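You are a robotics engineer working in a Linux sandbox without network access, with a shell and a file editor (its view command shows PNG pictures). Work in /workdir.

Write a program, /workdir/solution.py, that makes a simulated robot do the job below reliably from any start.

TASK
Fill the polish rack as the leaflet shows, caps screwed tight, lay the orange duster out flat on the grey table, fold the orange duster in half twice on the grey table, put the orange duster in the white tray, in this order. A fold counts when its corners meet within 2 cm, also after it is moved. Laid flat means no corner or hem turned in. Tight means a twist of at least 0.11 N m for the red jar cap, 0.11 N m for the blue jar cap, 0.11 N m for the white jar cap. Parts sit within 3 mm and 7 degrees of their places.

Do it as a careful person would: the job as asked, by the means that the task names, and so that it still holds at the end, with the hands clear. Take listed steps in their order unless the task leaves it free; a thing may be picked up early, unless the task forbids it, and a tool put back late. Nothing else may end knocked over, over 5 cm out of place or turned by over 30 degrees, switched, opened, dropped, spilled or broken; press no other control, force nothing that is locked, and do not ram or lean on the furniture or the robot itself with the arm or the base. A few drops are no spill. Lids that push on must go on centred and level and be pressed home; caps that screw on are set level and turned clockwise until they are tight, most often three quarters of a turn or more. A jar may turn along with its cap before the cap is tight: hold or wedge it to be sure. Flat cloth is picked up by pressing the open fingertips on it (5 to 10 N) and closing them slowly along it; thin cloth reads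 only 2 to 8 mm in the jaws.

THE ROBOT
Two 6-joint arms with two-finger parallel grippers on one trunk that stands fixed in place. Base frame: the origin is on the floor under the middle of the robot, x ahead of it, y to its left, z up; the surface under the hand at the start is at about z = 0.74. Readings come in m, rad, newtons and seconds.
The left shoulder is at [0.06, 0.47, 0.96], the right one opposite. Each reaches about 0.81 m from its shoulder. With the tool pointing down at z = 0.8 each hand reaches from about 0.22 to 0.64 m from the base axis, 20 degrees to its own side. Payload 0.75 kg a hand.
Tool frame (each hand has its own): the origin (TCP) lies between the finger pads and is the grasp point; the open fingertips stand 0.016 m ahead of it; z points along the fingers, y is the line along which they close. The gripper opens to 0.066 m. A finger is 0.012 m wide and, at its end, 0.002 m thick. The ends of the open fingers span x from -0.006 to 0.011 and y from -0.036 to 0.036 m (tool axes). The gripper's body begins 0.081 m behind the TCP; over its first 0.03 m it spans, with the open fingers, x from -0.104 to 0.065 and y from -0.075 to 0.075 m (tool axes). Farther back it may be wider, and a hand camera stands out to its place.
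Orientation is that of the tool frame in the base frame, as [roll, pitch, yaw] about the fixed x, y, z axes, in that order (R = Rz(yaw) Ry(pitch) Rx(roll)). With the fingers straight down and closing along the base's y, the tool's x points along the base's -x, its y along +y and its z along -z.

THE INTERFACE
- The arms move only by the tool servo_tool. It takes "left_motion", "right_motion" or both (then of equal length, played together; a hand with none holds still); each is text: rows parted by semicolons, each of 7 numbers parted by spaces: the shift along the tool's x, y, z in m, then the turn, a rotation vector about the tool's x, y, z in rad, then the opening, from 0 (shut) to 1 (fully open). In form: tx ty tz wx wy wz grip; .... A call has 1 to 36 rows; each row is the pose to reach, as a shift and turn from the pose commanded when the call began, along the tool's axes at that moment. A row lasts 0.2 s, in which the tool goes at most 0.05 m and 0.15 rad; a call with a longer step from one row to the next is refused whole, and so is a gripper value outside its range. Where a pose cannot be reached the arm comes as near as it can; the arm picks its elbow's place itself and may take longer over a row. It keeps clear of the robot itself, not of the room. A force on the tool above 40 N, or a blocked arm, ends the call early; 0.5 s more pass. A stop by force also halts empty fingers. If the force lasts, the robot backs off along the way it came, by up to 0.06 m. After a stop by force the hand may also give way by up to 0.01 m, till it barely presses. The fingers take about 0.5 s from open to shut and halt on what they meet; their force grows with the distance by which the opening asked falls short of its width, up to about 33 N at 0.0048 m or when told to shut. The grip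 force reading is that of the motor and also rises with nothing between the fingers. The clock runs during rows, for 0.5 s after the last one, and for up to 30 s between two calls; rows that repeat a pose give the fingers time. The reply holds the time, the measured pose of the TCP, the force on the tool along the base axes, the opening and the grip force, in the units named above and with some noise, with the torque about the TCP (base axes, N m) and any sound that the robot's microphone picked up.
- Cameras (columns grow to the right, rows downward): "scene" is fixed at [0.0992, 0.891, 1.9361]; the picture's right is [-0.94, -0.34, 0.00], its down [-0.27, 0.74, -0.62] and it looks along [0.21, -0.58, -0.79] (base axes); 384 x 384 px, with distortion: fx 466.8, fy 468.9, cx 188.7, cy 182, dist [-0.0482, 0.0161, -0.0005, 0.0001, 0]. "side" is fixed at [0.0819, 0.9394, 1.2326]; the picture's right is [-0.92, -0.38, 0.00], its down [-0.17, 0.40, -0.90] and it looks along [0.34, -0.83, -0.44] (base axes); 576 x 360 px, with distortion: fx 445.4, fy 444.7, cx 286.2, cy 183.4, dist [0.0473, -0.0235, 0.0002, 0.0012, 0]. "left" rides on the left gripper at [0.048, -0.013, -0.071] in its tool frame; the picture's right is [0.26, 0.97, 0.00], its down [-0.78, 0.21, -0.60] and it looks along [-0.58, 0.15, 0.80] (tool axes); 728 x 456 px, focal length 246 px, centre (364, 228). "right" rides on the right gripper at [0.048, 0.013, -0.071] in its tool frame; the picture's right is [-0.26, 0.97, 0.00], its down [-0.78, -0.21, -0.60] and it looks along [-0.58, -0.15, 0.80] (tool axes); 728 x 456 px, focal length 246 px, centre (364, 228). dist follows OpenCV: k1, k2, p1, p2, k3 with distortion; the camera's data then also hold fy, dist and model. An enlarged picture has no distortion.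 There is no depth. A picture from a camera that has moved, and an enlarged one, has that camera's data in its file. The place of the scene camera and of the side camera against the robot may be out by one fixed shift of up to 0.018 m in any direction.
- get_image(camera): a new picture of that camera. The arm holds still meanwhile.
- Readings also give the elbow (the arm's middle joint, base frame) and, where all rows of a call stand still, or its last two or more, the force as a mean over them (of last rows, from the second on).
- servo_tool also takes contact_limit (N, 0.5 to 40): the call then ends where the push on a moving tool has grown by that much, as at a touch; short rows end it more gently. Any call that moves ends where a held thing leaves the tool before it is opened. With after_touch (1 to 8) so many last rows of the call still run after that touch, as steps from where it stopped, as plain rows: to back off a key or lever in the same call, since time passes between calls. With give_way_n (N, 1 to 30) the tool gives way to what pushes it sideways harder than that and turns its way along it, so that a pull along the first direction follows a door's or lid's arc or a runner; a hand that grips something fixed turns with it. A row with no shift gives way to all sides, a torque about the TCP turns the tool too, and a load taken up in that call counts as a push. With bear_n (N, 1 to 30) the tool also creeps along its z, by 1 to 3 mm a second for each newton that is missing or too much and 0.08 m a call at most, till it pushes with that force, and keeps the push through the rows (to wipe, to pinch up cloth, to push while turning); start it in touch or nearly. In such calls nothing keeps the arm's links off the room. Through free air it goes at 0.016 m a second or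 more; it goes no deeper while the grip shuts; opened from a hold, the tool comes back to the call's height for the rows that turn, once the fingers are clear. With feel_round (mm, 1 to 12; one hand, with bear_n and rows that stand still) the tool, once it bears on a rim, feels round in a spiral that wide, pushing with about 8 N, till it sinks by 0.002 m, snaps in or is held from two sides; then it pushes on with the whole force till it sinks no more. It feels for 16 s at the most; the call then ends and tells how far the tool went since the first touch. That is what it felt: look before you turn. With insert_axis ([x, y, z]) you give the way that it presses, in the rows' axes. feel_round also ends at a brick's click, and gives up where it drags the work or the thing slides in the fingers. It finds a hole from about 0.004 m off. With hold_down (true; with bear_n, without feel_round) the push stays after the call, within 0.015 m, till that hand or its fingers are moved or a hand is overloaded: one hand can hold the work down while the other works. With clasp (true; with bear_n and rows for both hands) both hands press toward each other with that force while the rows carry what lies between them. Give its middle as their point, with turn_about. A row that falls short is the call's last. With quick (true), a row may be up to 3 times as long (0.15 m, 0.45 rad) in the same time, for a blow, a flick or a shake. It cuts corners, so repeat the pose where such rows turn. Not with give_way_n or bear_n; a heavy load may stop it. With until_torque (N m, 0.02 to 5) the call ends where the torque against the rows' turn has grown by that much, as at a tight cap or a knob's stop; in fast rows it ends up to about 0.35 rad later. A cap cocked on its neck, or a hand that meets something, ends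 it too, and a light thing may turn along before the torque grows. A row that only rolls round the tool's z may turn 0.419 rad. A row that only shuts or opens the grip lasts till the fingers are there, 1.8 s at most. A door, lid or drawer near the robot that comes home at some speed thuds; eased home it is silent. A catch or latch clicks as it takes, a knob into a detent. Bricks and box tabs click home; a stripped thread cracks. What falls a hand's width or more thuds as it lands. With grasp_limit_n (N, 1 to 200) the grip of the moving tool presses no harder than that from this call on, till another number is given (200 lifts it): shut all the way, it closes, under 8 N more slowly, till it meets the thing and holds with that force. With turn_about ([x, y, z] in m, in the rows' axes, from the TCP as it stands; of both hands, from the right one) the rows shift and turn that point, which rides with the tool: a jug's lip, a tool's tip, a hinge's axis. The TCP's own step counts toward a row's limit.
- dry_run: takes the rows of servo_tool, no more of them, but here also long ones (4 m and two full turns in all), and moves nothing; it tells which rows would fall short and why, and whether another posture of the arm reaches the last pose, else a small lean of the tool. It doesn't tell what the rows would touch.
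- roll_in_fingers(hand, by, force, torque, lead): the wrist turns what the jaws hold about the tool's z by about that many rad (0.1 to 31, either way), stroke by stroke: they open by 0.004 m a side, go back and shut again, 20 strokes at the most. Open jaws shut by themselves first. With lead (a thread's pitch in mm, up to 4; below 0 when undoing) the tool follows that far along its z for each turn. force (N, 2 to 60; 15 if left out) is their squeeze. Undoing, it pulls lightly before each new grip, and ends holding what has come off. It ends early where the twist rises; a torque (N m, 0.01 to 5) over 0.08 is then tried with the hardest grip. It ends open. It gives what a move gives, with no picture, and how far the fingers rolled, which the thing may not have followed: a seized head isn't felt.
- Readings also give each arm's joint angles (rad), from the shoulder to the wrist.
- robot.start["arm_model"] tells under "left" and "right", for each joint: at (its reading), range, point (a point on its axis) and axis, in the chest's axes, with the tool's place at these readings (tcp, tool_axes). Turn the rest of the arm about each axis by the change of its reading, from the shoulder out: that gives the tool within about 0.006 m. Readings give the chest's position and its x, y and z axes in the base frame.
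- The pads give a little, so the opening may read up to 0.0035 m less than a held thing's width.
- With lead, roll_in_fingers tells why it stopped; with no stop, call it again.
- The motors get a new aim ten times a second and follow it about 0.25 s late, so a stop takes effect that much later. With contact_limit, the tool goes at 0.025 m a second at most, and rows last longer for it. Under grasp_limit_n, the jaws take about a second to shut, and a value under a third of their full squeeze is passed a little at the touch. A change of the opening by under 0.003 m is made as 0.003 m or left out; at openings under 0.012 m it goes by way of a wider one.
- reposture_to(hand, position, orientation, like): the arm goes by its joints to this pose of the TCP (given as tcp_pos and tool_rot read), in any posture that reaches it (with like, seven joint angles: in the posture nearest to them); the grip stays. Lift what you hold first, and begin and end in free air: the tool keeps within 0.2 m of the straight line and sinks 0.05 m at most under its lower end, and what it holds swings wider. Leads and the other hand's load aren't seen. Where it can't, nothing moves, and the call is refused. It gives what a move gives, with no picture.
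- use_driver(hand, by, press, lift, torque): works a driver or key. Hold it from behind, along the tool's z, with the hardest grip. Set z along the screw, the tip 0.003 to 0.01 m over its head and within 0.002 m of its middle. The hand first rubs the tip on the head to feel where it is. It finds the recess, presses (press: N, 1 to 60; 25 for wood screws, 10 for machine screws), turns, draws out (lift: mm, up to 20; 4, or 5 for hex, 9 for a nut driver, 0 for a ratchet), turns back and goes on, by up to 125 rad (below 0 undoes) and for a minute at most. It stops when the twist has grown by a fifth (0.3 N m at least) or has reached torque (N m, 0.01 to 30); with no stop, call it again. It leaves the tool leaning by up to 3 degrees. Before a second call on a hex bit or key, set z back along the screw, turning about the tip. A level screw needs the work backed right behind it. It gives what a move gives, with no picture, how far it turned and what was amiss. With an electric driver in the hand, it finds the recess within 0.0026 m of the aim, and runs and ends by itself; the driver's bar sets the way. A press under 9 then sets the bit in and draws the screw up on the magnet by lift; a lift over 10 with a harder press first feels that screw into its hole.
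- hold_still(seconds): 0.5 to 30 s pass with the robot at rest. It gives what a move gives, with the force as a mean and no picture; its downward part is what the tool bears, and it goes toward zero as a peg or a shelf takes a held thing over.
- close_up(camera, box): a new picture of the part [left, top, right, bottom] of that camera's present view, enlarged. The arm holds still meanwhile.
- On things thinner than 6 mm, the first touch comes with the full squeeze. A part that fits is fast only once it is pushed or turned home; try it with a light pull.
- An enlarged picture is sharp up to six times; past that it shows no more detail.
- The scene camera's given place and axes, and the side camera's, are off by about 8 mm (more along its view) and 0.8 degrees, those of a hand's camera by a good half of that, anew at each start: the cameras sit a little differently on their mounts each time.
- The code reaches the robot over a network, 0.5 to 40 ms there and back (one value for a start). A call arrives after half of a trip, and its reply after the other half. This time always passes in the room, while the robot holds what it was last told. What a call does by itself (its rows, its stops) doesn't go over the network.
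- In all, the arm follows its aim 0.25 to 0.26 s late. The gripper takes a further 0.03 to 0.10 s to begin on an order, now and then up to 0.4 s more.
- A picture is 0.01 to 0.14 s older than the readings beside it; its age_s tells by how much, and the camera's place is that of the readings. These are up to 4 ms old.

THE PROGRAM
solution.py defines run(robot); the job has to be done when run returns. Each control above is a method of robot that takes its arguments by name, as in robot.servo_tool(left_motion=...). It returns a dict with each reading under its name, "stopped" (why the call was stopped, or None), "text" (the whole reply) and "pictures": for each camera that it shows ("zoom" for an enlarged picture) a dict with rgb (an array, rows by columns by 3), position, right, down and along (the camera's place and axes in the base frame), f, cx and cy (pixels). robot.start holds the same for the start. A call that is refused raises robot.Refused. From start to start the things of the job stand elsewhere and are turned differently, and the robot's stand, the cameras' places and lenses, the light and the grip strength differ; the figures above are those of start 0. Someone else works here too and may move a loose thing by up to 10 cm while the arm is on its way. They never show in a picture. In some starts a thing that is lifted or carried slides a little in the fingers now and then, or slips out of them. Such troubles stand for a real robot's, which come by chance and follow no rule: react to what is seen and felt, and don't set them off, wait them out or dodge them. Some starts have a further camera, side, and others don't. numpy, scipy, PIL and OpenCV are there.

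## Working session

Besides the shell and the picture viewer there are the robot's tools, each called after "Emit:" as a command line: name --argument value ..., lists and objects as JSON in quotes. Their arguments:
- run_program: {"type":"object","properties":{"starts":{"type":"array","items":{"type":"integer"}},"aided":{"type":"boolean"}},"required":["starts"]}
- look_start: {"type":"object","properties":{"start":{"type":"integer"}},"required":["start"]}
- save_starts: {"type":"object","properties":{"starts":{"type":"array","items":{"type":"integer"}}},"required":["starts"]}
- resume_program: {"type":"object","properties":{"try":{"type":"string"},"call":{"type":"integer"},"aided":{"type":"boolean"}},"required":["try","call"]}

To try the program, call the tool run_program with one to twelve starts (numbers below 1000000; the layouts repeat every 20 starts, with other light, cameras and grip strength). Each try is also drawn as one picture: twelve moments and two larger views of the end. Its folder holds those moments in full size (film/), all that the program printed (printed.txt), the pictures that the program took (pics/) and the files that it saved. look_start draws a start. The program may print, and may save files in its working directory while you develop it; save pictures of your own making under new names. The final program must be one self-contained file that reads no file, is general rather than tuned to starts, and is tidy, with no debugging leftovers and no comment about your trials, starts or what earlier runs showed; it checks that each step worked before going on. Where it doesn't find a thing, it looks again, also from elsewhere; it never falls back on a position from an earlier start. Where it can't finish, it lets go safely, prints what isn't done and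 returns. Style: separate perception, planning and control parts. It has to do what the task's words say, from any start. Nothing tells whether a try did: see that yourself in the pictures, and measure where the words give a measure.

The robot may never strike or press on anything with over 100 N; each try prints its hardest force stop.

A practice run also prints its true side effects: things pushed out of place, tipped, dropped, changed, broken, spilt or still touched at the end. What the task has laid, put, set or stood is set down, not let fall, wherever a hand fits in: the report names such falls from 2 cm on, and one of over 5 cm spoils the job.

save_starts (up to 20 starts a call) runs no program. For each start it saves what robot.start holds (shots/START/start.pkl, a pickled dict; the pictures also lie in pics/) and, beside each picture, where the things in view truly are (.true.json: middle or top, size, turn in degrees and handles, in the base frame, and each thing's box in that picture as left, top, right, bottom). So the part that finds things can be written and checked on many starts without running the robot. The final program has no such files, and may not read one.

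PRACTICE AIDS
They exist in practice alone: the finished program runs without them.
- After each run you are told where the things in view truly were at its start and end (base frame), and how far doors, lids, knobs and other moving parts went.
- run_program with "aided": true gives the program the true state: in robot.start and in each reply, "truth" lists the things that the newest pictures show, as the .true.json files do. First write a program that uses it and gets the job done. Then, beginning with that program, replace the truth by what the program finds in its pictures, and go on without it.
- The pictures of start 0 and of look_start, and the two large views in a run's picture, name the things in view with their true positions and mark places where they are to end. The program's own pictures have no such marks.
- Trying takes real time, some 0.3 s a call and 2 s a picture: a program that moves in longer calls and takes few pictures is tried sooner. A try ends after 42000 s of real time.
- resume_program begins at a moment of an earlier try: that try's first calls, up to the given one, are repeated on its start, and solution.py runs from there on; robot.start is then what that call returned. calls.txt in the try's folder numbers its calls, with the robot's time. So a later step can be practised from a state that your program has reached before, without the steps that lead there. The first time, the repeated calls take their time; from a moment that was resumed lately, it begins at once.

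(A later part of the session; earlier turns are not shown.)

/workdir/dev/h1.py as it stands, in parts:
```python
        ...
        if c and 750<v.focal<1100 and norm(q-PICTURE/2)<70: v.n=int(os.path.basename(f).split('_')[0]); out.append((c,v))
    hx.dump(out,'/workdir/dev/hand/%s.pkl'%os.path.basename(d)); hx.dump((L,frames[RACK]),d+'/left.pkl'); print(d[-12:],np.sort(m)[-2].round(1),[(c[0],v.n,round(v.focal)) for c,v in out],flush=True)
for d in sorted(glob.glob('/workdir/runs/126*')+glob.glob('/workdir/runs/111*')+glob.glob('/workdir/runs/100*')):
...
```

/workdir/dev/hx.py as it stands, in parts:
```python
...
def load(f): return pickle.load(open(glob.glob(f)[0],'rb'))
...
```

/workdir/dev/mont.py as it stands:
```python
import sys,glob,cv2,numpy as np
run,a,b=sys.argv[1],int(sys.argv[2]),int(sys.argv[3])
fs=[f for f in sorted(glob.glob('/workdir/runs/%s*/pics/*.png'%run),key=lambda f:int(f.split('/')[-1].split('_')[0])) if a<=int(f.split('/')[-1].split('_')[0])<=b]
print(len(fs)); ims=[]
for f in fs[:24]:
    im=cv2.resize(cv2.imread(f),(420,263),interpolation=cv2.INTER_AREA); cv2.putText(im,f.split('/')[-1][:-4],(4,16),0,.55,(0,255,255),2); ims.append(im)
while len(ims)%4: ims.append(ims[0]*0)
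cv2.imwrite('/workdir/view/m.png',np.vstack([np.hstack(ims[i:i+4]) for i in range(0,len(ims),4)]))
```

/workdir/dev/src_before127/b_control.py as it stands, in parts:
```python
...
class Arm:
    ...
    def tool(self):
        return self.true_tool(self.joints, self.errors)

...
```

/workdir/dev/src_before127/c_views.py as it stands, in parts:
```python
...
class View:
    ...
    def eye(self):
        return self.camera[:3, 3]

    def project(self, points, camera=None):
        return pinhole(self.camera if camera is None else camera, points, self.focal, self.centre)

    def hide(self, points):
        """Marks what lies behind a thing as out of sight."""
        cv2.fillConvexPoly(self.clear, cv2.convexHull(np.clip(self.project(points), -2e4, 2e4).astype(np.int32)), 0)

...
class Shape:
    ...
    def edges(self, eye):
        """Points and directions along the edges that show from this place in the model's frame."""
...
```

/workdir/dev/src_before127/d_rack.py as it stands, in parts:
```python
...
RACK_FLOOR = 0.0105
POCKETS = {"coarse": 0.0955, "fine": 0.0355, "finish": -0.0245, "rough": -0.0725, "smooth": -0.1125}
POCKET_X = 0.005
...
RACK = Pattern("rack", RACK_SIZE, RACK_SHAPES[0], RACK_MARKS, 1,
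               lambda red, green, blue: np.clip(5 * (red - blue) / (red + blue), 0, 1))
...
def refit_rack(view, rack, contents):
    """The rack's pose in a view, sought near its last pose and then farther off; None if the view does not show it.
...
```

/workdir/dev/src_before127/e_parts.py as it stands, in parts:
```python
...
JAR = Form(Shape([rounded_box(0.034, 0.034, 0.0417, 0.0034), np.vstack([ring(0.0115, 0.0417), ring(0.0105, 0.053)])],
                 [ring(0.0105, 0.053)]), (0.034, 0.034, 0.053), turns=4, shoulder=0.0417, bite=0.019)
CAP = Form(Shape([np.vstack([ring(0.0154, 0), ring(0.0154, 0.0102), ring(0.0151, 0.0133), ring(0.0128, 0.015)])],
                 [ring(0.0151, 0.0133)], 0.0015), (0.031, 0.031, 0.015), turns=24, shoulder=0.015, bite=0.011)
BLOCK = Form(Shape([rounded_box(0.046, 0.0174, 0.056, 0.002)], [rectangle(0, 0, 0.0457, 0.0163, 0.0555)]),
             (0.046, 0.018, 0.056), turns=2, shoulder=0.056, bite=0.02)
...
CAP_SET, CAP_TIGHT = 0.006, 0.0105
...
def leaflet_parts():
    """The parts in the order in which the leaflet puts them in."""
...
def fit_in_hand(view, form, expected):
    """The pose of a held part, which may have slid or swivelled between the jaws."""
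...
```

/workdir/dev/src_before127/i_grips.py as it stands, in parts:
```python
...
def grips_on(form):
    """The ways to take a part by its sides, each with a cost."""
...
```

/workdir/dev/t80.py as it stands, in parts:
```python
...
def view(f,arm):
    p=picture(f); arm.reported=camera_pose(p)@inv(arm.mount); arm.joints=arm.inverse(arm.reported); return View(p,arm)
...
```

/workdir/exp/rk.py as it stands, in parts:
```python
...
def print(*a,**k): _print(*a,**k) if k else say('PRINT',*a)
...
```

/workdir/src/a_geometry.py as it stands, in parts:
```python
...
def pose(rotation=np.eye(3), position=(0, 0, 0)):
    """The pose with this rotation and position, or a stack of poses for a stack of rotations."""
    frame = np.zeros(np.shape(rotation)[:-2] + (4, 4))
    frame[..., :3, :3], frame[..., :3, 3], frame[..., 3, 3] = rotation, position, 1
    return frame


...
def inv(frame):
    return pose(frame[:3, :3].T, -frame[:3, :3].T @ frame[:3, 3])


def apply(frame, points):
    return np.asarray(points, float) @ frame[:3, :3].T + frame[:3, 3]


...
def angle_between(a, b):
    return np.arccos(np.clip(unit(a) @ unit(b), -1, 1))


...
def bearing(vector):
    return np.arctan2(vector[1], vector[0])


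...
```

```bash
cd /workdir && cat src/b_control.py src/j_job.py src/m_run.py src/d_rack.py
```

```text
# ======================================================================================
# Control
# ======================================================================================

JOINTS = [0, 1, 3, 4, 5, 6]
FRICTION = np.array([2.0, 15.0, 6.5, 1.5, 3.0, 2.0]) / 1000
JOINT_RATE = 1.2
ROW_SECONDS = 0.2
MOST_ROWS = 27


class Arm:
    """One arm's kinematics, its calibration and its latest readings."""

    def __init__(self, side, start):
        model = start["arm_model"][side]
        points = np.array(model["point"])[JOINTS] + start["chest position"]
        self.side = side
        self.sense = np.sign(model["axis"][0][2])
        self.shoulder = points[1]
        self.upper = norm(points[2] - points[1])
        self.fore = norm(points[4] - points[2])
        self.hand = norm(np.add(model["tcp"], start["chest position"]) - points[4])
        self.crook = angle_between(points[2] - points[1], Z) * np.sign(points[2][0] - points[1][0]) - model["at"][1]
        self.low, self.high = np.array(model["range"])[JOINTS].T + [[0.04], [-0.04]]
        self.low[2], self.low[4] = self.crook + 0.3, 0.15
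        self.errors = np.zeros(15)
        self.lag, self.friction, self.reversals = np.zeros(6), FRICTION, np.zeros(6)
        self.read(start)
        self.grip = min(1.0, self.opening / FULL_OPENING)
        self.mount = inv(self.reported) @ camera_pose(start["pictures"][side])

    def read(self, reply):
        turn = Rotation.from_euler("xyz", reply[self.side + "_tool_rot"]).as_matrix()
        self.reported = pose(turn, reply[self.side + "_tcp_pos"])
        self.joints = self.inverse(self.reported)
        if reply[self.side + "_joint angles"][JOINTS[4]] < 0:
            self.joints = wrap(self.joints * [1, 1, 1, 1, -1, 1] + [0, 0, 0, np.pi, 0, np.pi])
        self.opening = reply[self.side + "_opening"]
        self.force = np.array(reply[self.side + "_ft_force"])
        self.twist = reply[self.side + "_moment"][2]

    def forward(self, q):
        waist = rot(self.sense * q[0] * Z)
        elbow = self.shoulder + waist @ rot((q[1] + self.crook) * Y) @ Z * self.upper
        forearm = waist @ rot((q[1] + q[2]) * Y)
        tool = forearm @ rot(self.sense * q[3] * Z) @ rot(q[4] * Y) @ rot(self.sense * q[5] * Z)
        return pose(tool, elbow + forearm[:, 2] * self.fore + tool[:, 2] * self.hand)

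    def inverse(self, frame):
        wrist = frame[..., :3, 3] - self.hand * frame[..., :3, 2] - self.shoulder
        cosine = (norm(wrist) ** 2 - self.upper ** 2 - self.fore ** 2) / (2 * self.upper * self.fore)
        waist, bend = bearing(wrist.T), np.arccos(np.clip(cosine, -1, 1))
        rise = angle_between(wrist, Z) - np.arctan2(self.fore * np.sin(bend), self.upper + self.fore * np.cos(bend))
        rest = Rotation.from_euler("yz", np.transpose([rise + bend, waist])).inv().as_matrix() @ frame[..., :3, :3]
        return np.transpose([self.sense * waist, rise - self.crook, bend + self.crook,
                             self.sense * bearing(rest[..., 2].T), angle_between(rest[..., 2], Z),
                             self.sense * np.arctan2(rest[..., 2, 1], -rest[..., 2, 0])])

    def true_tool(self, joints, errors):
        """The errors are six joint offsets, a shift of the whole arm and a twist of the camera's mount."""
        return shifted(self.forward(joints + errors[:6]), errors[6:9])

    def true_mount(self, errors):
        return nudge(errors[9:]) @ self.mount

    @property
    def tool(self):
        return self.true_tool(self.joints, self.errors)

    def solve(self, frame):
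        """The joint readings at which the tool truly has this pose."""
        return self.inverse(shifted(frame, -self.errors[6:9])) - self.errors[:6]

    def reaches(self, frame, margin=0.05, swing=1.7):
        """Whether the joints stay this far within their limits, and the forearm rolls by less than `swing`."""
        joints = self.solve(frame)
        return np.all((joints > self.low + margin) & (joints < self.high - margin), axis=-1) & (np.abs(joints[..., 3]) < swing)

    def bearing_to(self, point):
        return bearing(np.asarray(point)[:2] - self.shoulder[:2])

    def route(self, frames, count):
        """Joint readings for `count` even steps through the frames, along straight lines where the wrist allows it."""
        frames, ends, route = [self.tool, *frames], [self.joints, *map(self.solve, frames)], []
        for progress in np.linspace(0, len(frames) - 1, count + 1)[1:]:
            k = min(int(progress), len(frames) - 2)
            a, b, share = frames[k], frames[k + 1], progress - k
            joints = ends[k] + share * (ends[k + 1] - ends[k])
            if min(ends[k][4], ends[k + 1][4]) > 0.45 and abs(ends[k + 1][3] - ends[k][3]) < 1.0:
                turn = rot(rotvec(turning(a[:3, 2], b[:3, 2])) * share) @ a[:3, :3]
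                joints[:5] = self.solve(pose(turn, a[:3, 3] + share * (b[:3, 3] - a[:3, 3])))[:5]
            route.append(np.clip(joints, np.minimum(self.low, self.joints), self.high))
        return np.array(route)

    def durations(self, route, speed, turn_rate):
        """The seconds that each step of a route takes."""
        joints = np.vstack([self.joints, route])
        tools = np.array([self.forward(row) for row in joints])
        shifts, turns = np.diff(tools[:, :3, 3], axis=0), rotvec(tools[:-1, :3, :3].swapaxes(1, 2) @ tools[1:, :3, :3])
        return np.max([norm(shifts) / speed, norm(turns) / turn_rate, np.abs(np.diff(joints, axis=0)).max(axis=1) / JOINT_RATE], axis=0)

    def rows_for_one_call(self, route):
        """How much of a route fits in one call, whose rows must neither turn too far nor need too much halving."""
        turns = [self.forward(joints)[:3, :3] for joints in [self.joints, *route[:MOST_ROWS]]]
        whole, steps = (norm([rotvec(a.T @ b) for a, b in pairs]) for pairs in (itertools.product(turns[:1], turns[1:]), zip(turns, turns[1:])))
        rows = np.cumsum(2 ** np.ceil(np.log2(np.maximum(steps / 0.135, 1))))
        return max(1, int(np.sum((np.maximum.accumulate(whole) < 2.0) & (rows <= MOST_ROWS))))

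    def lead(self, route):
        """How far each command has to run ahead of the route to overcome the joints' friction."""
        resting = np.abs(route - self.joints).max(axis=0) < 0.0003
        lag, leads = np.where(resting, np.clip(self.lag, -self.friction / 2, self.friction / 2), self.lag), []
        for step in np.diff(np.vstack([self.joints, route]), axis=0):
            lag = np.clip(lag + step * self.friction / 0.0008, -self.friction, self.friction)
            leads.append(lag)
        return np.array(leads)

    def note_arrival(self, start, former_lag, goal, lead):
        """Corrects the lag after a free move, and learns the friction from short moves in which a joint turned back."""
        short = np.abs(goal - start).max() < 0.12
        if short:
            turned_back = former_lag * lead < -0.3 * self.friction ** 2
            self.reversals = self.reversals + turned_back
            gain = turned_back * np.maximum(0.15, 1 / (1.5 + self.reversals))
            overshoot = (self.joints - goal) * np.sign(lead)
            self.friction = np.clip(self.friction - gain * overshoot, 0.001, 2 * FRICTION + 0.003)
        expected = np.clip(np.where(np.abs(self.joints - start) > 0.003, np.sign(lead), self.lag), -self.friction, self.friction)
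        self.lag = expected + 0.25 * short * (self.lag - expected)

    def aimed(self, point, target, way):
        """The pose that has a point of the tool at the target, after a shift along the way and a swing across it.

        The swing is left to the wrist, which has less friction than the shoulder and the elbow.
        """
        joints = self.solve(shifted(self.tool, (target - apply(self.tool, point)) @ way * way))
        bend = joints[2] - self.joints[2]
        if abs(bend) < 0.014:
            joints += bend * np.array([0, 0.5, -1, 0, 0.5, 0])
        return self.swung(self.true_tool(joints, self.errors), point, target)

    def swung(self, frame, point, target):
        """A pose turned about the wrist so that a point of the tool lies in line with the target."""
        here, wrist = apply(frame, [point, -self.hand * Z])
        swing = turning(here - wrist, target - wrist)
        return pose(swing, wrist - swing @ wrist) @ frame


class Body:
    """Both arms: turns poses into the robot's calls and keeps the readings up to date."""

    def __init__(self, robot):
        self.robot = robot
        self.left, self.right = self.arms = [Arm(side, robot.start) for side in ("left", "right")]

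    def call(self, control, **arguments):
        try:
            reply = getattr(self.robot, control)(**arguments)
        except self.robot.Refused as refusal:
            raise Setback(f"{control} was refused: {refusal}") from refusal
        if "left_tcp_pos" in reply:
            for arm in self.arms:
                arm.read(reply)
        return reply

    def servo(self, rows, **options):
        """Plays rows of seven numbers, given for each arm; steps that are too long are halved."""
        tables = np.array([[[0, 0, 0, 0, 0, 0, arm.grip], *table] for arm, table in rows.items()])
        while True:
            steps = np.diff(tables, axis=1)
            long = np.flatnonzero(np.any((norm(steps[..., :3]) > 0.049) | (norm(steps[..., 3:6]) > 0.147), axis=0))
            if not len(long):
                break
            tables = np.insert(tables, long + 1, tables[:, long] + steps[:, long] / 2, axis=1)
        motions = {arm.side + "_motion": "; ".join(" ".join(f"{value:.5f}" for value in row) for row in table[1:])
                   for arm, table in zip(rows, tables)}
        aims = [arm.inverse(arm.forward(arm.joints + arm.lag) @ nudge(table[-1])) for arm, table in zip(rows, tables)]
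        reply = self.call("servo_tool", **motions, **options)
        for arm, table, aim in zip(rows, tables, aims):
            arm.grip = table[-1, 6]
            arm.lag = np.zeros(6) if reply["stopped"] or arm.joints[4] < 0.1 else wrap(aim - arm.joints)
        return reply

    def play(self, routes, grip=None, rest=0, pressing=False, **options):
        """Follows joint routes; returns why the robot stopped early, if it did."""
        while len(next(iter(routes.values()))):
            count = min(arm.rows_for_one_call(route) for arm, route in routes.items())
            rows, moves = {}, {}
            for arm, route in routes.items():
                leads = arm.lead(route[:count])
                origin = inv(arm.forward(arm.joints + arm.lag))
                steps = [origin @ arm.forward(joints) for joints in route[:count] + leads]
                steps += steps[-1:] * (rest if count == len(route) else 0)
                rows[arm] = [[*step[:3, 3], *rotvec(step[:3, :3]), arm.grip if grip is None else grip] for step in steps]
                moves[arm] = arm.joints, arm.lag, route[count - 1], leads[-1]
            stopped = self.servo(rows, **options)["stopped"]
            if stopped:
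                return stopped
            for arm in [] if pressing else routes:
                arm.note_arrival(*moves[arm])
            routes = {arm: route[count:] for arm, route in routes.items()}
        return None

    def trace(self, routes, speed=0.19, turn_rate=0.6, **options):
        """Follows joint routes of uneven steps at an even pace, all arms in step."""
        times = np.r_[0, np.cumsum(np.max([arm.durations(route, speed, turn_rate) for arm, route in routes.items()], axis=0) + 0.01)]
        moments = np.linspace(0, times[-1], int(times[-1] / ROW_SECONDS) + 2)[1:]
        return self.play({arm: interp1d(times, [arm.joints, *route], axis=0)(moments) for arm, route in routes.items()}, **options)

    def follow(self, paths, speed=0.19, turn_rate=0.6, **options):
        """Takes each arm through its list of poses, all arms in step."""
        count = 1
        for arm, frames in paths.items():
            if not all(arm.reaches(frame, -0.02, np.pi) for frame in frames):
                raise Setback(f"the {arm.side} hand cannot reach {np.round(frames[-1][:3, 3], 3)}")
            seconds = 6 * arm.durations(arm.route(frames, 6 * len(frames)), speed, turn_rate).max()
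            count = max(count, int(np.ceil(seconds / ROW_SECONDS)))
        return self.play({arm: arm.route(frames, count * len(frames)) for arm, frames in paths.items()}, **options)

    def move(self, goals, **options):
        return self.follow({arm: [frame] for arm, frame in goals.items()}, **options)

    def line_up(self, arm, point, target, way, within=0.0008):
        """Brings a point of the tool onto the line that runs along the way through the target."""
        for _ in range(4):
            miss = target - apply(arm.tool, point)
            across = miss - miss @ way * way
            if norm(across) < within:
                return
            self.move({arm: arm.aimed(point, target - miss + across, way)}, rest=1)

    def creep(self, arm, point, target, way, gaps):
        """Takes a point of the tool along the way to a target, pausing at the gaps; returns how far it fell short."""
        for gap in gaps:
            if (target - apply(arm.tool, point)) @ way > gap + 0.001:
                self.move({arm: arm.aimed(point, target - gap * way, way)}, speed=0.03, rest=1)
            if (target - apply(arm.tool, point)) @ way > gap + 0.007:
                break
        return (target - apply(arm.tool, point)) @ way

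    def stir_down(self, arm, point, target):
        """Lowers a point of the tool to a target in small circles, so that it does not stick on a chamfer."""
        start, goal = arm.joints, arm.solve(arm.aimed(point, target, -Z))
        route = []
        for k, share in enumerate(np.linspace(0, 1, MOST_ROWS - 1)[1:]):
            frame = arm.true_tool(start + share * (goal - start), arm.errors)
            offset = 0.0018 * heading(0.4 * np.pi * k) * (share < 1)
            route.append(arm.solve(arm.swung(frame, point, apply(frame, point) + offset)))
        self.play({arm: np.array(route)}, rest=1, pressing=True)
        return (apply(arm.tool, point) - target)[2]

    def warm_up(self, arm):
        """Moves to and fro a little, from which the arm learns its joints' friction."""
        for shift in [[0.006, 0.008, 0.012], [-0.006, -0.008, -0.012]] * 3:
            self.move({arm: shifted(arm.tool, shift)}, speed=0.03, rest=1)

    def feel_in(self, arm):
        """Presses straight down and feels round until the held thing sinks into the hole under it."""
        axis = [float(value) for value in -arm.reported[2, :3]]
        self.servo({arm: [[0, 0, 0, 0, 0, 0, arm.grip]] * 3}, bear_n=6, feel_round=3, insert_axis=axis)
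        arm.lag = np.zeros(6)

    def roll(self, arm, angle, lead=0.0, pace=0.14, **options):
        """Rolls the tool clockwise, advancing by `lead` for each radian; returns whether the robot stopped it."""
        angles = np.linspace(0, angle, int(abs(angle) / pace) + 2)[1:]
        return bool(self.servo({arm: [[0, 0, lead * turn, 0, 0, turn, arm.grip] for turn in angles]}, **options)["stopped"])

    def set_grip(self, arms, opening, rows=2, **options):
        """Moves only the fingers, to an opening in metres."""
        grip = float(np.clip(opening / FULL_OPENING, 0, 1))
        return self.servo({arm: [[0, 0, 0, 0, 0, 0, grip]] * rows for arm in arms}, **options)

    def look(self, arm, points=None, margin=0.02):
        """A picture from the hand's camera, enlarged round the points if any are given."""
        if points is None:
            picture = self.call("get_image", camera=arm.side)["pictures"][arm.side]
        else:
            box = zoom_box(arm.tool @ arm.true_mount(arm.errors), points, margin)
            picture = self.call("close_up", camera=arm.side, box=box)["pictures"]["zoom"]
        return View(picture, arm)


# ======================================================================================
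# The job
# ======================================================================================

class Bench:
    """Knows where the rack, the dish and the tray stand, and calibrates the arms on them."""

    def __init__(self, body):
        self.body = body
        self.rack = self.dish = self.tray = None

    def view_of(self, arm, points, side=None):
        """A picture of the points from one hand, with the other one out of the way."""
        goals = {arm: vantage(arm, points, side)}
        for other in set(self.body.arms) - {arm}:
            if min(norm(other.tool[:3, 3] - place) for place in (goals[arm][:3, 3], np.mean(points, axis=0))) < 0.38:
                goals[other] = parking(other)
        self.body.move(goals, grip=1, rest=1)
        return self.body.look(arm)

    def clear_hands(self):
        """Lifts the hands and parks them, open."""
        for arm in self.body.arms:
            with contextlib.suppress(Setback):
                lift = max(0, TABLE + 0.15 - arm.tool[2, 3])
                self.body.move({arm: nearest_reachable(arm, shifted(arm.tool, lift * Z))}, speed=0.1, grip=1)
                self.body.move({arm: parking(arm)})

    def search_rack(self, arm):
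        for y, lean in ((0.35, 0.45), (0.35, 0.2), (0.15, 0.45), (0.55, 0.45), (0.35, 0.7), (-0.05, 0.6)):
            self.body.move({arm: pose(downward(0, lean), [0.36, y, TABLE + 0.28])}, grip=1, rest=2)
            guess = RACK.guesses(self.body.look(arm), [0.5, y, MAT], 0.28)[0]
            rack = RACK.spot(self.body.look(arm, apply(guess, RACK_OUTLINE), 0.04), guess)
            if rack is not None:
                self.rack = rack_pose(*rack[:2, 3], bearing(rack[:3, 0]))
                return
        raise Setback("the rack was not found")

    def locate(self, pattern, place, reach=0.19):
        """Finds the dish or the tray within reach of a place, and measures it from over its middle."""
        for side, shift in itertools.product((None, Y), ([0, 0, 0], [0, 0.1, 0], [0, -0.1, 0], [-0.1, 0, 0])):
            centre = at_height(place, TABLE) + shift
            frame = find_tray(self.view_of(self.body.right, centre + pattern.box(0.05), side), pattern, centre, 0.2)
            if frame is not None and norm((frame[:3, 3] - place)[:2]) < reach:
                frame = find_tray(self.view_of(self.body.right, apply(frame, pattern.box(0.015)), side), pattern, frame[:3, 3], 0.11)
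                if frame is not None:
                    return frame
        raise Setback(f"the {pattern.name} was not found")

    def sight(self, arm, pattern, frames, free, sightings):
        """Views a pattern from many postures; tells whether one set of the arm's errors explains nearly all views."""
        misfit, earlier = [], len(sightings)
        for tool in calibration_poses(arm, pattern, frames[pattern], 10 if pattern is RACK else 7):
            if arm.reaches(tool, 0):
                self.body.move({arm: tool}, rest=3)
                view = self.body.look(arm, apply(frames[pattern], pattern.marks), 0.025 if len(sightings) > 2 else 0.06)
                frame = pattern.spot(view, frames[pattern])
                if frame is not None:
                    sightings.append((view, pattern, view.project(apply(frame, pattern.marks))))
                    misfit = calibrate(arm, sightings, frames, free)
        return len(sightings) - earlier >= (7 if pattern is RACK else 4) and np.sort(misfit)[-2] < 1.5

    def prepare_left(self):
        left, right = self.body.arms
        self.body.move({right: parking(right)})
        for _ in range(3):
            self.search_rack(left)
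            frames = {RACK: self.rack}
            if self.sight(left, RACK, frames, RACK, []):
                self.rack = frames[RACK]
                return
        raise Setback("the left arm could not be calibrated")

    def prepare_right(self):
        """The rack ties the right arm to the left one, and the dish gives it its height over the table."""
        left, right = self.body.arms
        for _ in range(3):
            self.body.move({left: parking(left)})
            frames, sightings = {RACK: self.rack}, []
            if self.sight(right, RACK, frames, None, sightings):
                frames[DISH] = self.locate(DISH, right.shoulder + [0.35, 0.17, 0], 0.35)
                if self.sight(right, DISH, frames, DISH, sightings):
                    self.dish = frames[DISH]
                    self.body.move({right: parking(right)})
                    return
            self.body.move({right: parking(right)})
            self.search_rack(left)
        raise Setback("the right arm could not be calibrated")



def run(robot):
    bench = Bench(Body(robot))
    rack_work, duster_done = None, False
    try:
        bench.prepare_left()
        bench.prepare_right()
        rack_work = RackWork(bench)
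        rack_work.fill()
        DusterWork(bench).finish()
        duster_done = True
    except Setback as setback:
        print(f"Stopping, as {setback}.")
    bench.clear_hands()
    seated = [part.name for part in rack_work.seated] if rack_work else []
    undone = [f"the {part.name} is not in the rack" for part in leaflet_parts() if part.name not in seated]
    undone += [] if duster_done else ["the duster is not folded and put away"]
    print("Not done: " + "; ".join(undone) + "." if undone else "The rack is filled and the folded duster is in the tray.")
# ======================================================================================
# Perception: the rack, which also serves to calibrate the arms
# ======================================================================================

# The rack's frame lies on the mat, with x pointing away from the labels.
RACK_TOP = 0.026
RACK_SIZE = (0.082, 0.256, RACK_TOP)
RACK_FLOOR = 0.0105
POCKETS = {"coarse": 0.0955, "fine": 0.0355, "finish": -0.0245, "rough": -0.0725, "smooth": -0.1125}
POCKET_X = 0.005
RACK_OUTLINE = rectangle(0, 0, *RACK_SIZE)
RACK_MOUTHS = [rectangle(POCKET_X, y, *((0.0392, 0.0392) if y > -0.05 else (0.0512, 0.0232)), RACK_TOP)
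               for y in POCKETS.values()]
RACK_LABELS = [rectangle(-0.032, y, 0.014, 0.032, 0.0085) for y in POCKETS.values()]
RACK_BODY = np.vstack([rectangle(0.009, 0, 0.064, 0.256, z) for z in (RACK_TOP, 0)])
RACK_LEDGE = np.vstack([rectangle(-0.032, 0, 0.018, 0.256, z) for z in (0.008, 0)])
RACK_MARKS = np.vstack([RACK_BODY[:4], RACK_LABELS[0][:1], RACK_LABELS[-1][:1]])
# Where its sides are in shade the rack's upper edges stand out against the mat, elsewhere its whole outline does.
RACK_SHAPES = [Shape([], [RACK_BODY[:4], *RACK_MOUTHS, *RACK_LABELS], 0.003),
               Shape([RACK_BODY, RACK_LEDGE], RACK_MOUTHS + RACK_LABELS, 0.003)]
RACK = Pattern("rack", RACK_SIZE, RACK_SHAPES[0], RACK_MARKS, 1,
               lambda red, green, blue: np.clip(5 * (red - blue) / (red + blue), 0, 1))


def rack_pose(x, y, yaw):
    return pose(rot(yaw * Z), [x, y, MAT])


def refit_rack(view, rack, contents):
    """The rack's pose in a view, sought near its last pose and then farther off; None if the view does not show it.

    `contents` are clouds of points, in the rack's frame, round the things that hide parts of it.
    """
    def fitted(guess):
        masked = copy.copy(view)
        masked.clear = view.clear.copy()
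        for points in contents:
            masked.hide(apply(guess, points))
        return max((fit_shape([masked], shape, guess, (0.005, 0.003, 0.002, 0.0012), (0.02, 0.02, 0.02, 0.01, 0.01, 0.1))
                    for shape in RACK_SHAPES), key=lambda fit: fit.matched)

    fits = [fitted(rack)]
    if fits[0].matched < 0.62:
        turned = [rack @ pose(rot(yaw * Z)) for yaw in np.radians(np.arange(-12, 13, 3))]
        fits += [fitted(shifted(*match)) for match in RACK.slide(view, rack @ pose(position=RACK_TOP * Z), 0.02, turned)[:2]]
    fits = [fit for fit in fits if fit.visible > 0.12]
    if all(fit.matched < 0.5 for fit in fits):
        fits = [fit for fit in [fitted(RACK.guesses(view, at_height(rack[:3, 3], MAT), 0.14)[0])] if fit.visible > 0.45]
    best = max(fits, key=lambda fit: fit.matched, default=Fit(rack))
    return best.frame if best.matched >= 0.5 else None


def calibrate(arm, sightings, frames, free):
    """Fits the arm's errors, and the pose of the `free` pattern, to sightings; returns each sighting's misfit.

    A sighting is a view, a pattern and the pixels of its marks. `frames` holds the patterns' poses.
    """
    slack = np.r_[0.02, 0.02, 0.02, 0.06, 0.06, 0.06, [0.01] * 3, [0.008] * 3, [0.01] * 3]
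    slack[[0, 6, 7]] *= 0.1 if free is RACK else 2

    def placed(pattern, values):
        return frames[pattern] @ nudge([values[15], values[16], 0, 0, 0, values[17]]) if pattern is free else frames[pattern]

    def misses(values):
        errors, mount = values[:15], arm.true_mount(values[:15])
        pixel_misses = [(view.project(apply(placed(pattern, values), pattern.marks), arm.true_tool(view.joints, errors) @ mount @ view.aim)
                         - seen).ravel() * FOCAL / view.focal for view, pattern, seen in sightings]
        return np.r_[np.concatenate(pixel_misses), 0.5 * errors / slack, values[15:]]

    fit = least_squares(misses, np.r_[arm.errors, 0, 0, 0], x_scale=0.01)
    fit = least_squares(misses, fit.x, loss="cauchy", x_scale=0.01)
    arm.errors = fit.x[:15]
    frames.update({pattern: placed(pattern, fit.x) for pattern in frames})
    return np.abs(fit.fun[:-18]).reshape(len(sightings), -1).mean(axis=1)
```

```bash
cd /workdir && ls runs/127_start658 && python3 dev/mont.py 127_start658 415 475 && awk 'NR>=372 && NR<=432' runs/127_start658/calls.txt | cut -c1-150
```

```text
calls.txt
film
film.png
left.pkl
pics
printed.txt
solution.py
16
372 581.2 s close_up
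373 587.2 s servo_tool
374 587.2 s close_up
375 592.0 s servo_tool
376 592.0 s close_up
377 596.6 s servo_tool
378 596.6 s close_up
379 603.3 s servo_tool
380 603.3 s close_up
381 604.5 s servo_tool
382 605.4 s servo_tool
383 606.6 s servo_tool
384 607.7 s servo_tool
385 608.6 s servo_tool
386 610.2 s servo_tool
387 611.3 s servo_tool
388 611.3 s close_up
389 613.0 s servo_tool
390 615.1 s servo_tool
391 616.2 s servo_tool
392 616.3 s close_up
393 617.0 s get_image
394 618.3 s servo_tool
395 622.3 s servo_tool
396 625.0 s servo_tool
397 626.5 s servo_tool
398 626.5 s close_up
399 627.2 s get_image
400 628.4 s servo_tool
401 629.4 s servo_tool
402 630.3 s servo_tool
403 631.2 s servo_tool
404 632.2 s servo_tool
405 637.9 s servo_tool
406 654.6 s servo_tool
407 655.8 s servo_tool
408 657.1 s servo_tool
409 658.4 s servo_tool
410 658.4 s close_up
411 660.1 s servo_tool
412 664.0 s servo_tool
413 666.8 s servo_tool
414 668.9 s servo_tool
415 669.8 s servo_tool
416 670.7 s servo_tool
417 671.7 s servo_tool
418 672.8 s servo_tool
419 672.8 s get_image
420 676.3 s servo_tool
421 676.4 s get_image
422 680.3 s servo_tool
423 680.3 s get_image
424 684.5 s servo_tool
425 684.6 s close_up
426 689.1 s servo_tool
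427 689.1 s close_up
428 693.1 s servo_tool
429 693.1 s close_up
430 698.2 s servo_tool
431 698.2 s get_image
432 699.5 s close_up
```

View /workdir/view/m.png

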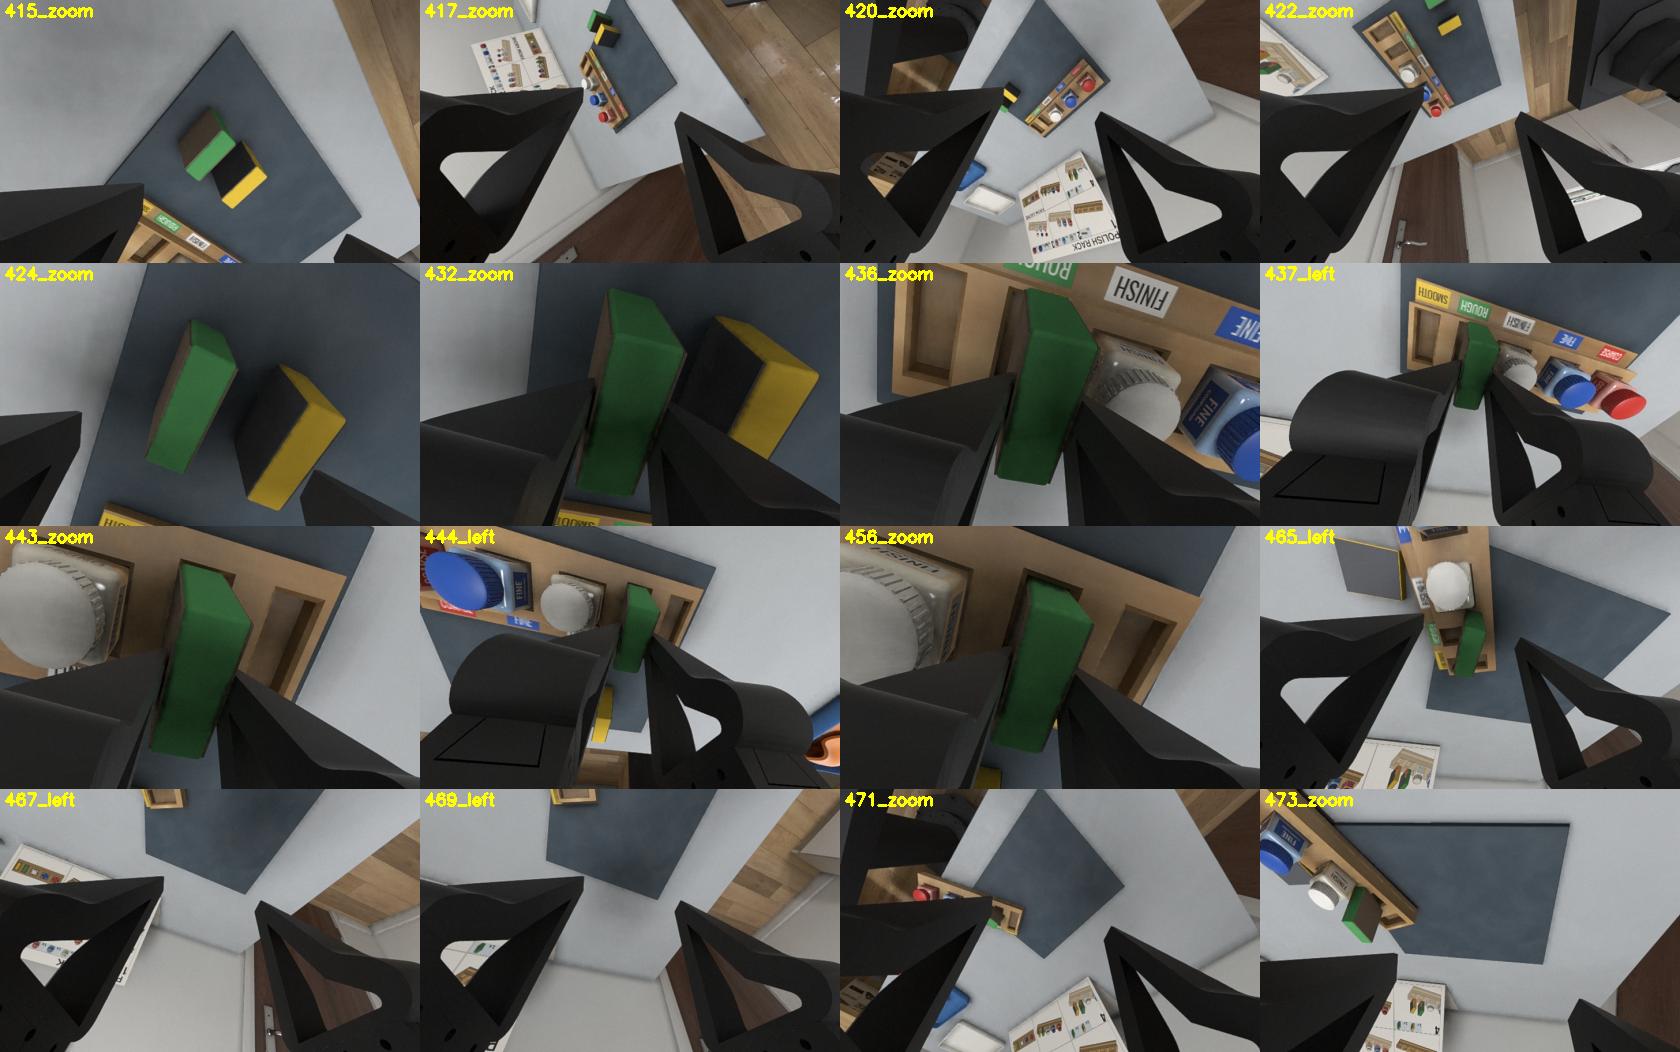

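```bash
cd /workdir && cat dev/t80.py dev/harness.py exp/rk.py build.py; cat dev/hx.py 2>/dev/null | head -60
```

```text
"""re-creates calibration, surveys and gate views of a final-build try from its pics: t80.py RUNDIR..."""
import sys,glob,json,pickle,os; sys.path.insert(0,'/workdir/dev')
import hx; hx.source(globals())
from PIL import Image
S0=pickle.load(open(glob.glob('/workdir/shots/*/start.pkl')[0],'rb'))
def picture(f):
    p=json.load(open(f[:-4]+'.json')); p['rgb']=np.array(Image.open(f).convert('RGB')); return p
def view(f,arm):
    p=picture(f); arm.reported=camera_pose(p)@inv(arm.mount); arm.joints=arm.inverse(arm.reported); return View(p,arm)
def main(d):
    F=sorted([f for f in glob.glob(d+'/pics/*.png') if '/000_' not in f],key=lambda f:int(os.path.basename(f).split('_')[0])); kind=[f[:-4].split('_')[-1] for f in F]
    L,R=Arm('left',S0),Arm('right',S0); A={'left':L,'right':R}
    g=RACK.guesses(view(F[0],L),[0.5,.35,MAT],.28)[0]; r=RACK.spot(view(F[1],L),g); frames={RACK:rack_pose(*r[:2,3],bearing(r[:3,0]))}
    k1=kind.index('right')
    def sight(arm,fs,pat,free,S):
        m=[9]
        for f in fs:
            v=view(f,arm); fr=pat.spot(v,frames[pat])
            if fr is not None: S.append((v,pat,v.project(apply(fr,pat.marks)))); m=calibrate(arm,S,frames,free)
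        return len(S),np.sort(m)[-2:].round(1)
    a=sight(L,F[2:12],RACK,RACK,[]); S=[]; b=sight(R,F[12:k1],RACK,None,S)
    k2=kind.index('zoom',k1); v=view(F[k2-1],R); ray=v.camera[:3,:3]@inv(R.mount)[:3,:3]@SIGHT_LINE; frames[DISH]=find_tray(v,DISH,v.eye+ray*(TABLE-v.eye[2])/ray[2],.15)
    k3=k2
    while k3<k2+7 and picture(F[k3])['position'][1]<frames[DISH][1,3]+.22: k3+=1
    c=sight(R,F[k2:k3],DISH,DISH,S); print(d,a,b,c,flush=True)
    k4=kind.index('right',k3); os.makedirs(d+'/v',exist_ok=True); n=lambda k:int(os.path.basename(F[k]).split('_')[0])
    for k in range(k4,len(F)-1):
        if kind[k]=='zoom'==kind[k+1]:
            j=k-1
            while n(j)-n(j-1)<=4 and k-j<2: j-=1
            vs=[view(F[i],A[kind[i]]) for i in range(j,k)]; st=Spread(vs,TABLE+.012); tray=n(k)-n(max([i for i in range(k) if kind[i]=='zoom']))<45
            if tray: st=Spread(vs,TABLE+.016)
            t=st.axis(heading(np.pi/2-.1)); o=t+np.cross(Z,t); corner=st.outline[np.argmax(st.outline@o)]-.004*o-.002*Z
            V=[min((view(F[i],arm) for arm in(L,R)),key=lambda v:norm(v.project(corner+.008*Z)-PICTURE/2)) for i in(k,k+1)]
            hx.dump((list(zip((20,110),V)),None,corner,t,'tow' if tray else 'shove'),d+'/v/%04di.ins'%n(k))
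    pickle.dump((L.errors,R.errors),open(d+'/errors.pkl','wb'))
if __name__=='__main__':
    for d in sys.argv[1:]:
        try: main(d)
        except Exception as e: print(d,'FAILED',repr(e))
import sys,time,os; sys.path.insert(0,'/workdir/dev')
import hx; hx.G=globals()
np.set_printoptions(precision=1,suppress=True,linewidth=220)
class D: n=0; clock=0; truth={}; t0=time.time(); f=open('out.txt','w'); reply=None; verbose=False; nv=0
def say(*a): print('[%d %.0fs/%.0f]'%(D.n,D.clock,time.time()-D.t0),*a,file=D.f,flush=True)
def mm(x): return np.round(np.asarray(x)*1000,1)
def dg(x): return np.round(np.degrees(x),1)
def diff(A,B): return '%s %s'%(mm(A[:3,3]-B[:3,3]),dg(rotvec(A[:3,:3]@B[:3,:3].T)))
_call=Body.call
def call(s,control,**kw):
    D.n+=1; r=_call(s,control,**kw); D.clock=r.get('clock',D.clock)
    if 'left_tcp_pos' in r: D.reply=r
    for t in r.get('truth') or []: D.truth[t['name']]=t
    short=[k for k in r if 'short' in k]
    if r.get('stopped') or short or D.verbose: say('  call',control,{k:v for k,v in kw.items() if 'motion' not in k},r.get('stopped'),[(k,r[k]) for k in short])
    return r
Body.call=call
_play=Body.play
def play(s,routes,*a,**k):
    before={arm:(arm.joints.copy(),arm.lag.copy(),D.n) for arm in routes}; r=_play(s,routes,*a,**k)
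    with open('moves.txt','a') as f:
        for arm,route in routes.items():
            if not r and not k.get('pressing') and D.n==before[arm][2]+1: print(int(arm.sense),*np.round(np.r_[before[arm][0],before[arm][1],route[-1],arm.joints,arm.lag,k.get('rest',0),len(route)],5),file=f)
    return r
Body.play=play
_look=Body.look
os.makedirs('v',exist_ok=True)
def look(s,*a,**k):
    v=_look(s,*a,**k); v.n=D.n; hx.dump(v,'v/%04d.pkl'%D.n); return v
Body.look=look
def snap(body,cam='scene',at=None,rad=.25):
    """dev picture from a fixed camera"""
    p=D.cams.get(cam) or D.cams['scene']; cam=cam if cam in D.cams else 'scene'
    if at is None: r=body.call('get_image',camera=cam); im=r['pictures'][cam]['rgb']
    else:
        d=np.array(at)-p['position']; z=d@p['along']; c=np.array([p['f']*(d@p['right'])/z+p['cx'],p['f']*(d@p['down'])/z+p['cy']]); q=p['f']*rad/z; H,W=p['rgb'].shape[:2]
        try: r=body.call('close_up',camera=cam,box=[int(x) for x in (max(0,c[0]-q),max(0,c[1]-q*H/W),min(W,c[0]+q),min(H,c[1]+q*H/W))]); im=r['pictures']['zoom']['rgb']
        except Setback: return
    cv2.imwrite('v/%04d.png'%D.n,im[...,::-1])
def checkpoint(name,obj):
    hx.dump((obj,D.n,D.truth,D.cams),'ck_%s.pkl'%name); say('checkpoint',name,'at call',D.n)
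def begin(robot):
    D.cams={k:v for k,v in robot.start['pictures'].items() if k in('scene','side')}
    for t in robot.start.get('truth') or []: D.truth[t['name']]=t
def restore(robot,run,name):
    obj,D.n,D.truth,D.cams=hx.load('/workdir/runs/%s*/ck_%s.pkl'%(run,name)); obj.body.robot=robot
    for a in obj.body.arms: a.friction=getattr(a,'friction',FRICTION); a.reversals=getattr(a,'reversals',np.zeros(6))
    return obj
def watch(name,show,owner=None):
    f=getattr(owner,name) if owner else globals()[name]
    def g(*a,**k):
        try: r=f(*a,**k)
        except Setback as e: say(name,'Setback',e); raise
        say(name,show(r,*a,**k)); return r
    if owner: setattr(owner,name,g)
    else: globals()[name]=g
def cloth_truth():
    d=D.truth.get('orange duster',{}); return (mm(d.get('own_corners',0)).astype(int).tolist(),'top',d.get('top_z'),'open',d.get('lies_open'))
def chart_png(views,sp=None,lo=(.22,-.3),hi=(.75,.35),z=TABLE+.004,marks=()):
    ch=Chart(lo,hi,z,.001); im=np.zeros(ch.points.shape,np.float32)
    for v in views[::-1]: s=v.sees(ch.points); im[s]=(v.colours(ch.points)/v.white()*170)[s]
    im=np.clip(im,0,255).astype(np.uint8)
    if sp is not None: cv2.polylines(im,[ch.cells(sp.outline).astype(np.int32)],True,(0,255,0))
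    for c in D.truth.get('orange duster',{}).get('own_corners',[]): cv2.circle(im,tuple(int(x) for x in ch.cells(c)),3,(0,0,255),-1)
    for c in marks: cv2.circle(im,tuple(int(x) for x in ch.cells(c)),4,(255,0,255),-1)
    cv2.imwrite('v/%04dc.png'%D.n,im.transpose(1,0,2)[::-1,::-1,::-1])
job=run
def run(robot):
    import traceback
    try: main(robot)
    except BaseException as e: say('EXC',repr(e)[:300],[(f.name,f.lineno) for f in traceback.extract_tb(e.__traceback__) if f.name not in('g','run','call','play')][-5:])
def part_truth(name):
    return [t for k,t in D.truth.items() if k.split()[0]==name.split()[0] and ('jar' in k or 'block' in k)][0]
def seat_error(p):
    t=part_truth(p.name); r=D.truth['beech polish rack']; c=apply(inv(rack_pose(*r['centre'][:2],np.radians(r['yaw']+90))),t['centre'])
    return mm(c-[POCKET_X,POCKETS[p.pocket],RACK_FLOOR+p.form.size[2]/2]),t['yaw']-r['yaw'],t['tilt'],{k:v for k,v in t.items() if k not in('name','box','centre','size','yaw','tilt','foot_top_z')},r['centre'][:2],r['yaw']
def fl(F): return '%s y%.0f t%.1f'%(mm(F[:3,3]),dg(bearing(F[:3,0])),dg(angle_between(F[:3,2],Z)))
watch('choose_grip',lambda r,a,p,*k:(p.name,fl(p.frame),'w',r.width,r.opening,dg(rotvec(r.tool[:3,:3]@np.diag([-1,1,-1]))),'roll',float(dg(a.solve(p.frame@r.tool)[5]))))
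watch('fit_in_hand',lambda r,v,f,e:(round(r.visible,2),round(r.matched,2),diff(inv(v.tool)@r.frame,inv(v.tool)@e)))
watch('creep',lambda r,b,a,p,t,w,g:(mm(g[-1]),mm(apply(a.tool,p)-t),a.force),Body)
watch('line_up',lambda r,b,a,p,t,w,**k:(mm(apply(a.tool,p)-t),float(dg(angle_between(a.tool[:3,2],w))),mm(a.friction)),Body)
watch('stir_down',lambda r,b,a,p,t:(mm(apply(a.tool,p)-t),a.force,'jaws',a.tool[:3,1]),Body)
_fs=fit_shape
def fit_shape(v,s,f,spans,*a):
    r=_fs(v,s,f,spans,*a); D.fs=getattr(D,'fs',[])[-4:]+[(round(float(r.visible),2),round(float(r.matched),2))]
    return r
_rr=refit_rack
def refit_rack(v,o,c):
    D.fs=[]; r=_rr(v,o,c); say('rack',D.fs,r is not None and diff(r,o)); return r
def cap_truth(p):
    t=D.truth[p.name.replace('cap','jar cap')]; j=D.truth[p.pocket+' compound jar']; r=D.truth['beech polish rack']
    return mm(np.subtract(t['centre'],j['centre'])),'yaw',t['yaw'],'tilt',t['tilt'],'jar',j['centre'],j['yaw'],j['tilt'],'rack',r['centre'][:2],r['yaw']
watch('feel_in',lambda r,b,a:(a.force,D.reply.get('the left tool went since the first touch')),Body)
_roll=Body.roll
def roll(b,a,x,*k,**o):
    r=_roll(b,a,x,*k,**o); D.tw=getattr(D,'tw',[])+[(round(float(x),2),a.twist)+(('STOP',) if r else ())]; return r
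Body.roll=roll
def twl(*a): t,D.tw=getattr(D,'tw',[]),[]; return [x for x in t if x[0]>0]
watch('screw_tight',twl,RackWork)
watch('height_over_seat',lambda r,w,p:(p.name,r and float(mm(r))),RackWork)
watch('fit_in_seat',lambda r,v,p,s:(D.fs[-3:],r is not None and diff(r,s)))
watch('best_pose',lambda r,v,f,g,*a,**k:(round(r.visible,2),round(r.matched,2),diff(r.frame,g[0])) if len(v)==1 else '')
_say=say
def say(*a):
    if a[-1]!='' if isinstance(a[-1],str) else True: _say(*a)
watch('survey',lambda r,w,p:[(q.name,q.frame is not None and fl(q.frame)) for q in w.parts if q not in w.seated],RackWork)
watch('put_in',lambda r,w,p:('SEAT',p.name,(cap_truth(p) if p.form is CAP else seat_error(p)) if D.truth else None),RackWork)
_print=print
def print(*a,**k): _print(*a,**k) if k else say('PRINT',*a)
def start_no():
    import re; return int(re.search(r'start(\d+)',os.getcwd()).group(1))
#!/usr/bin/env python
# usage: build.py [exp file] [NAME=value ...]   (no exp file: final build)
import sys,glob
src=''.join(open(f).read() for f in sorted(glob.glob('/workdir/src/*.py'))).rstrip('\n')+'\n'
if len(sys.argv)>1:
    src+='\n'+open('/workdir/dev/harness.py').read()+'\n'+''.join('%s=%r\n'%tuple(a.split('=',1)) for a in sys.argv[2:])+open('/workdir/exp/%s.py'%sys.argv[1]).read()
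open('/workdir/solution.py','w').write(src)
compile(src,'solution.py','exec')
# pickling of objects whose classes live in the concatenated source
import pickle,glob,io,numpy as np
G={}
def _get(k): return G[k]
def rebind(w):
    for p,q in zip(w.parts,G['leaflet_parts']()): p.form=q.form
    return w
def _new(name): c=G[name]; return c.__new__(c)
class P(pickle.Pickler):
    def reducer_override(s,o):
        c=type(o)
        for k in ('JAR','CAP','BLOCK','RACK','DISH','TRAY'):
            if o is G.get(k): return _get,(k,)
        if G.get(c.__name__) is c and c.__module__==G['__name__']:
            d={k:v for k,v in o.__dict__.items() if k!='robot'}
            if c.__name__=='View': d['rgb']=d['rgb'].astype(np.float16)
            return _new,(c.__name__,),d,None,None,_set
        return NotImplemented
def _set(o,d):
    if 'rgb' in d: d['rgb']=d['rgb'].astype(np.float32)
    o.__dict__.update(d)
def dump(o,f): P(open(f,'wb')).dump(o)
def load(f): return pickle.load(open(glob.glob(f)[0],'rb'))
def source(g):
    global G
    exec(compile(''.join(open(f).read() for f in sorted(glob.glob('/workdir/src/*.py'))),'src','exec'),g); G=g
    np.set_printoptions(precision=2,suppress=True,linewidth=220)
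```

```bash
cd /workdir && cat > dev/h2.py <<'E'
import sys; sys.path.insert(0,'/workdir/dev')
from t80 import *
d='/workdir/runs/127_start658'
L,rack=hx.load(d+'/left.pkl')
def V(n,op=.0165):
    L.opening=op; return view(glob.glob(d+'/pics/%d_*.png'%n)[0],L)
parts=leaflet_parts()
def seat(rack,p): return rack@pose(position=[POCKET_X,POCKETS[p.pocket],RACK_FLOOR+(JAR.size[2]-CAP_TIGHT if p.form is CAP else 0)])
cont=[apply(seat(np.eye(4),p),p.form.points) for p in parts[:6]]
def fl(F): return '%s y%.1f t%.1f'%((F[:3,3]*1000).round(1),np.degrees(bearing(F[:3,0])),np.degrees(angle_between(F[:3,2],Z)))
print(fl(rack), L.errors.round(3))
ims=[]
def draw(v,items):
    im=np.clip(v.rgb*1.6,0,255).astype(np.uint8).copy()
    for sh,F,c in items:
        p,_=sh.edges(apply(inv(F),v.eye))
        for q in v.project(apply(F,p)): cv2.circle(im,tuple(int(x) for x in np.clip(q,-1e4,1e4)),1,c,-1)
    ims.append(im)
g=[g for c,g in grips_on(BLOCK)][0]
held=inv(g.tool)
for n in (432,436,437,443,444,456):
    v=V(n)
    if n in(437,444):
        v.hide(apply(v.tool@held,BLOCK.points)); r=refit_rack(v,rack,cont); rack=r; print(n,'rack',fl(r),'miss',fl(inv(seat(r,parts[6]))@v.tool@held)); 
        draw(v,[(RACK.shape,rack,(0,255,255))])
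    else:
        f=fit_in_hand(v,BLOCK,v.tool@held); held=inv(v.tool)@f.frame; print(n,'tool',fl(v.tool),'held',fl(held),round(f.visible,2),round(f.matched,2))
        draw(v,[(BLOCK.shape,f.frame,(255,0,0)),(RACK.shape,rack,(0,255,255))])
cv2.imwrite('view/m.png',np.vstack([np.hstack(ims[i:i+2]) for i in (0,2,4)])[...,::-1])
E
python3 dev/h2.py
```

```text
[575.7 328.5 746. ] y1.7 t0.0 [-0.    0.02 -0.02 -0.12  0.08  0.08  0.   -0.   -0.   -0.    0.   -0.01 -0.    0.   -0.  ]
432 tool [452.5 213.6 812.8] y-179.3 t178.4 held [ 2.3 -0.2 44.9] y-180.0 t178.0 0.47 0.76
436 tool [581.2 262.7 839. ] y-177.8 t177.4 held [ 2.7 -0.5 45.5] y-180.0 t178.4 0.49 0.71
437 rack [576.8 330.9 746.9] y1.2 t0.3 miss [-7.1  3.3 36.1] y1.0 t1.0
443 tool [573.9 259.8 826.3] y1.1 t172.0 held [ 2.7 -0.4 43.9] y-180.0 t178.1 0.47 0.7
444 rack [574.5 329.5 746.6] y1.3 t0.4 miss [ 1.4  2.8 25.4] y179.7 t6.1
456 tool [560.8 257.7 809.6] y0.1 t175.7 held [ 1.8 -0.9 39.4] y-180.0 t175.8 0.46 0.71
```

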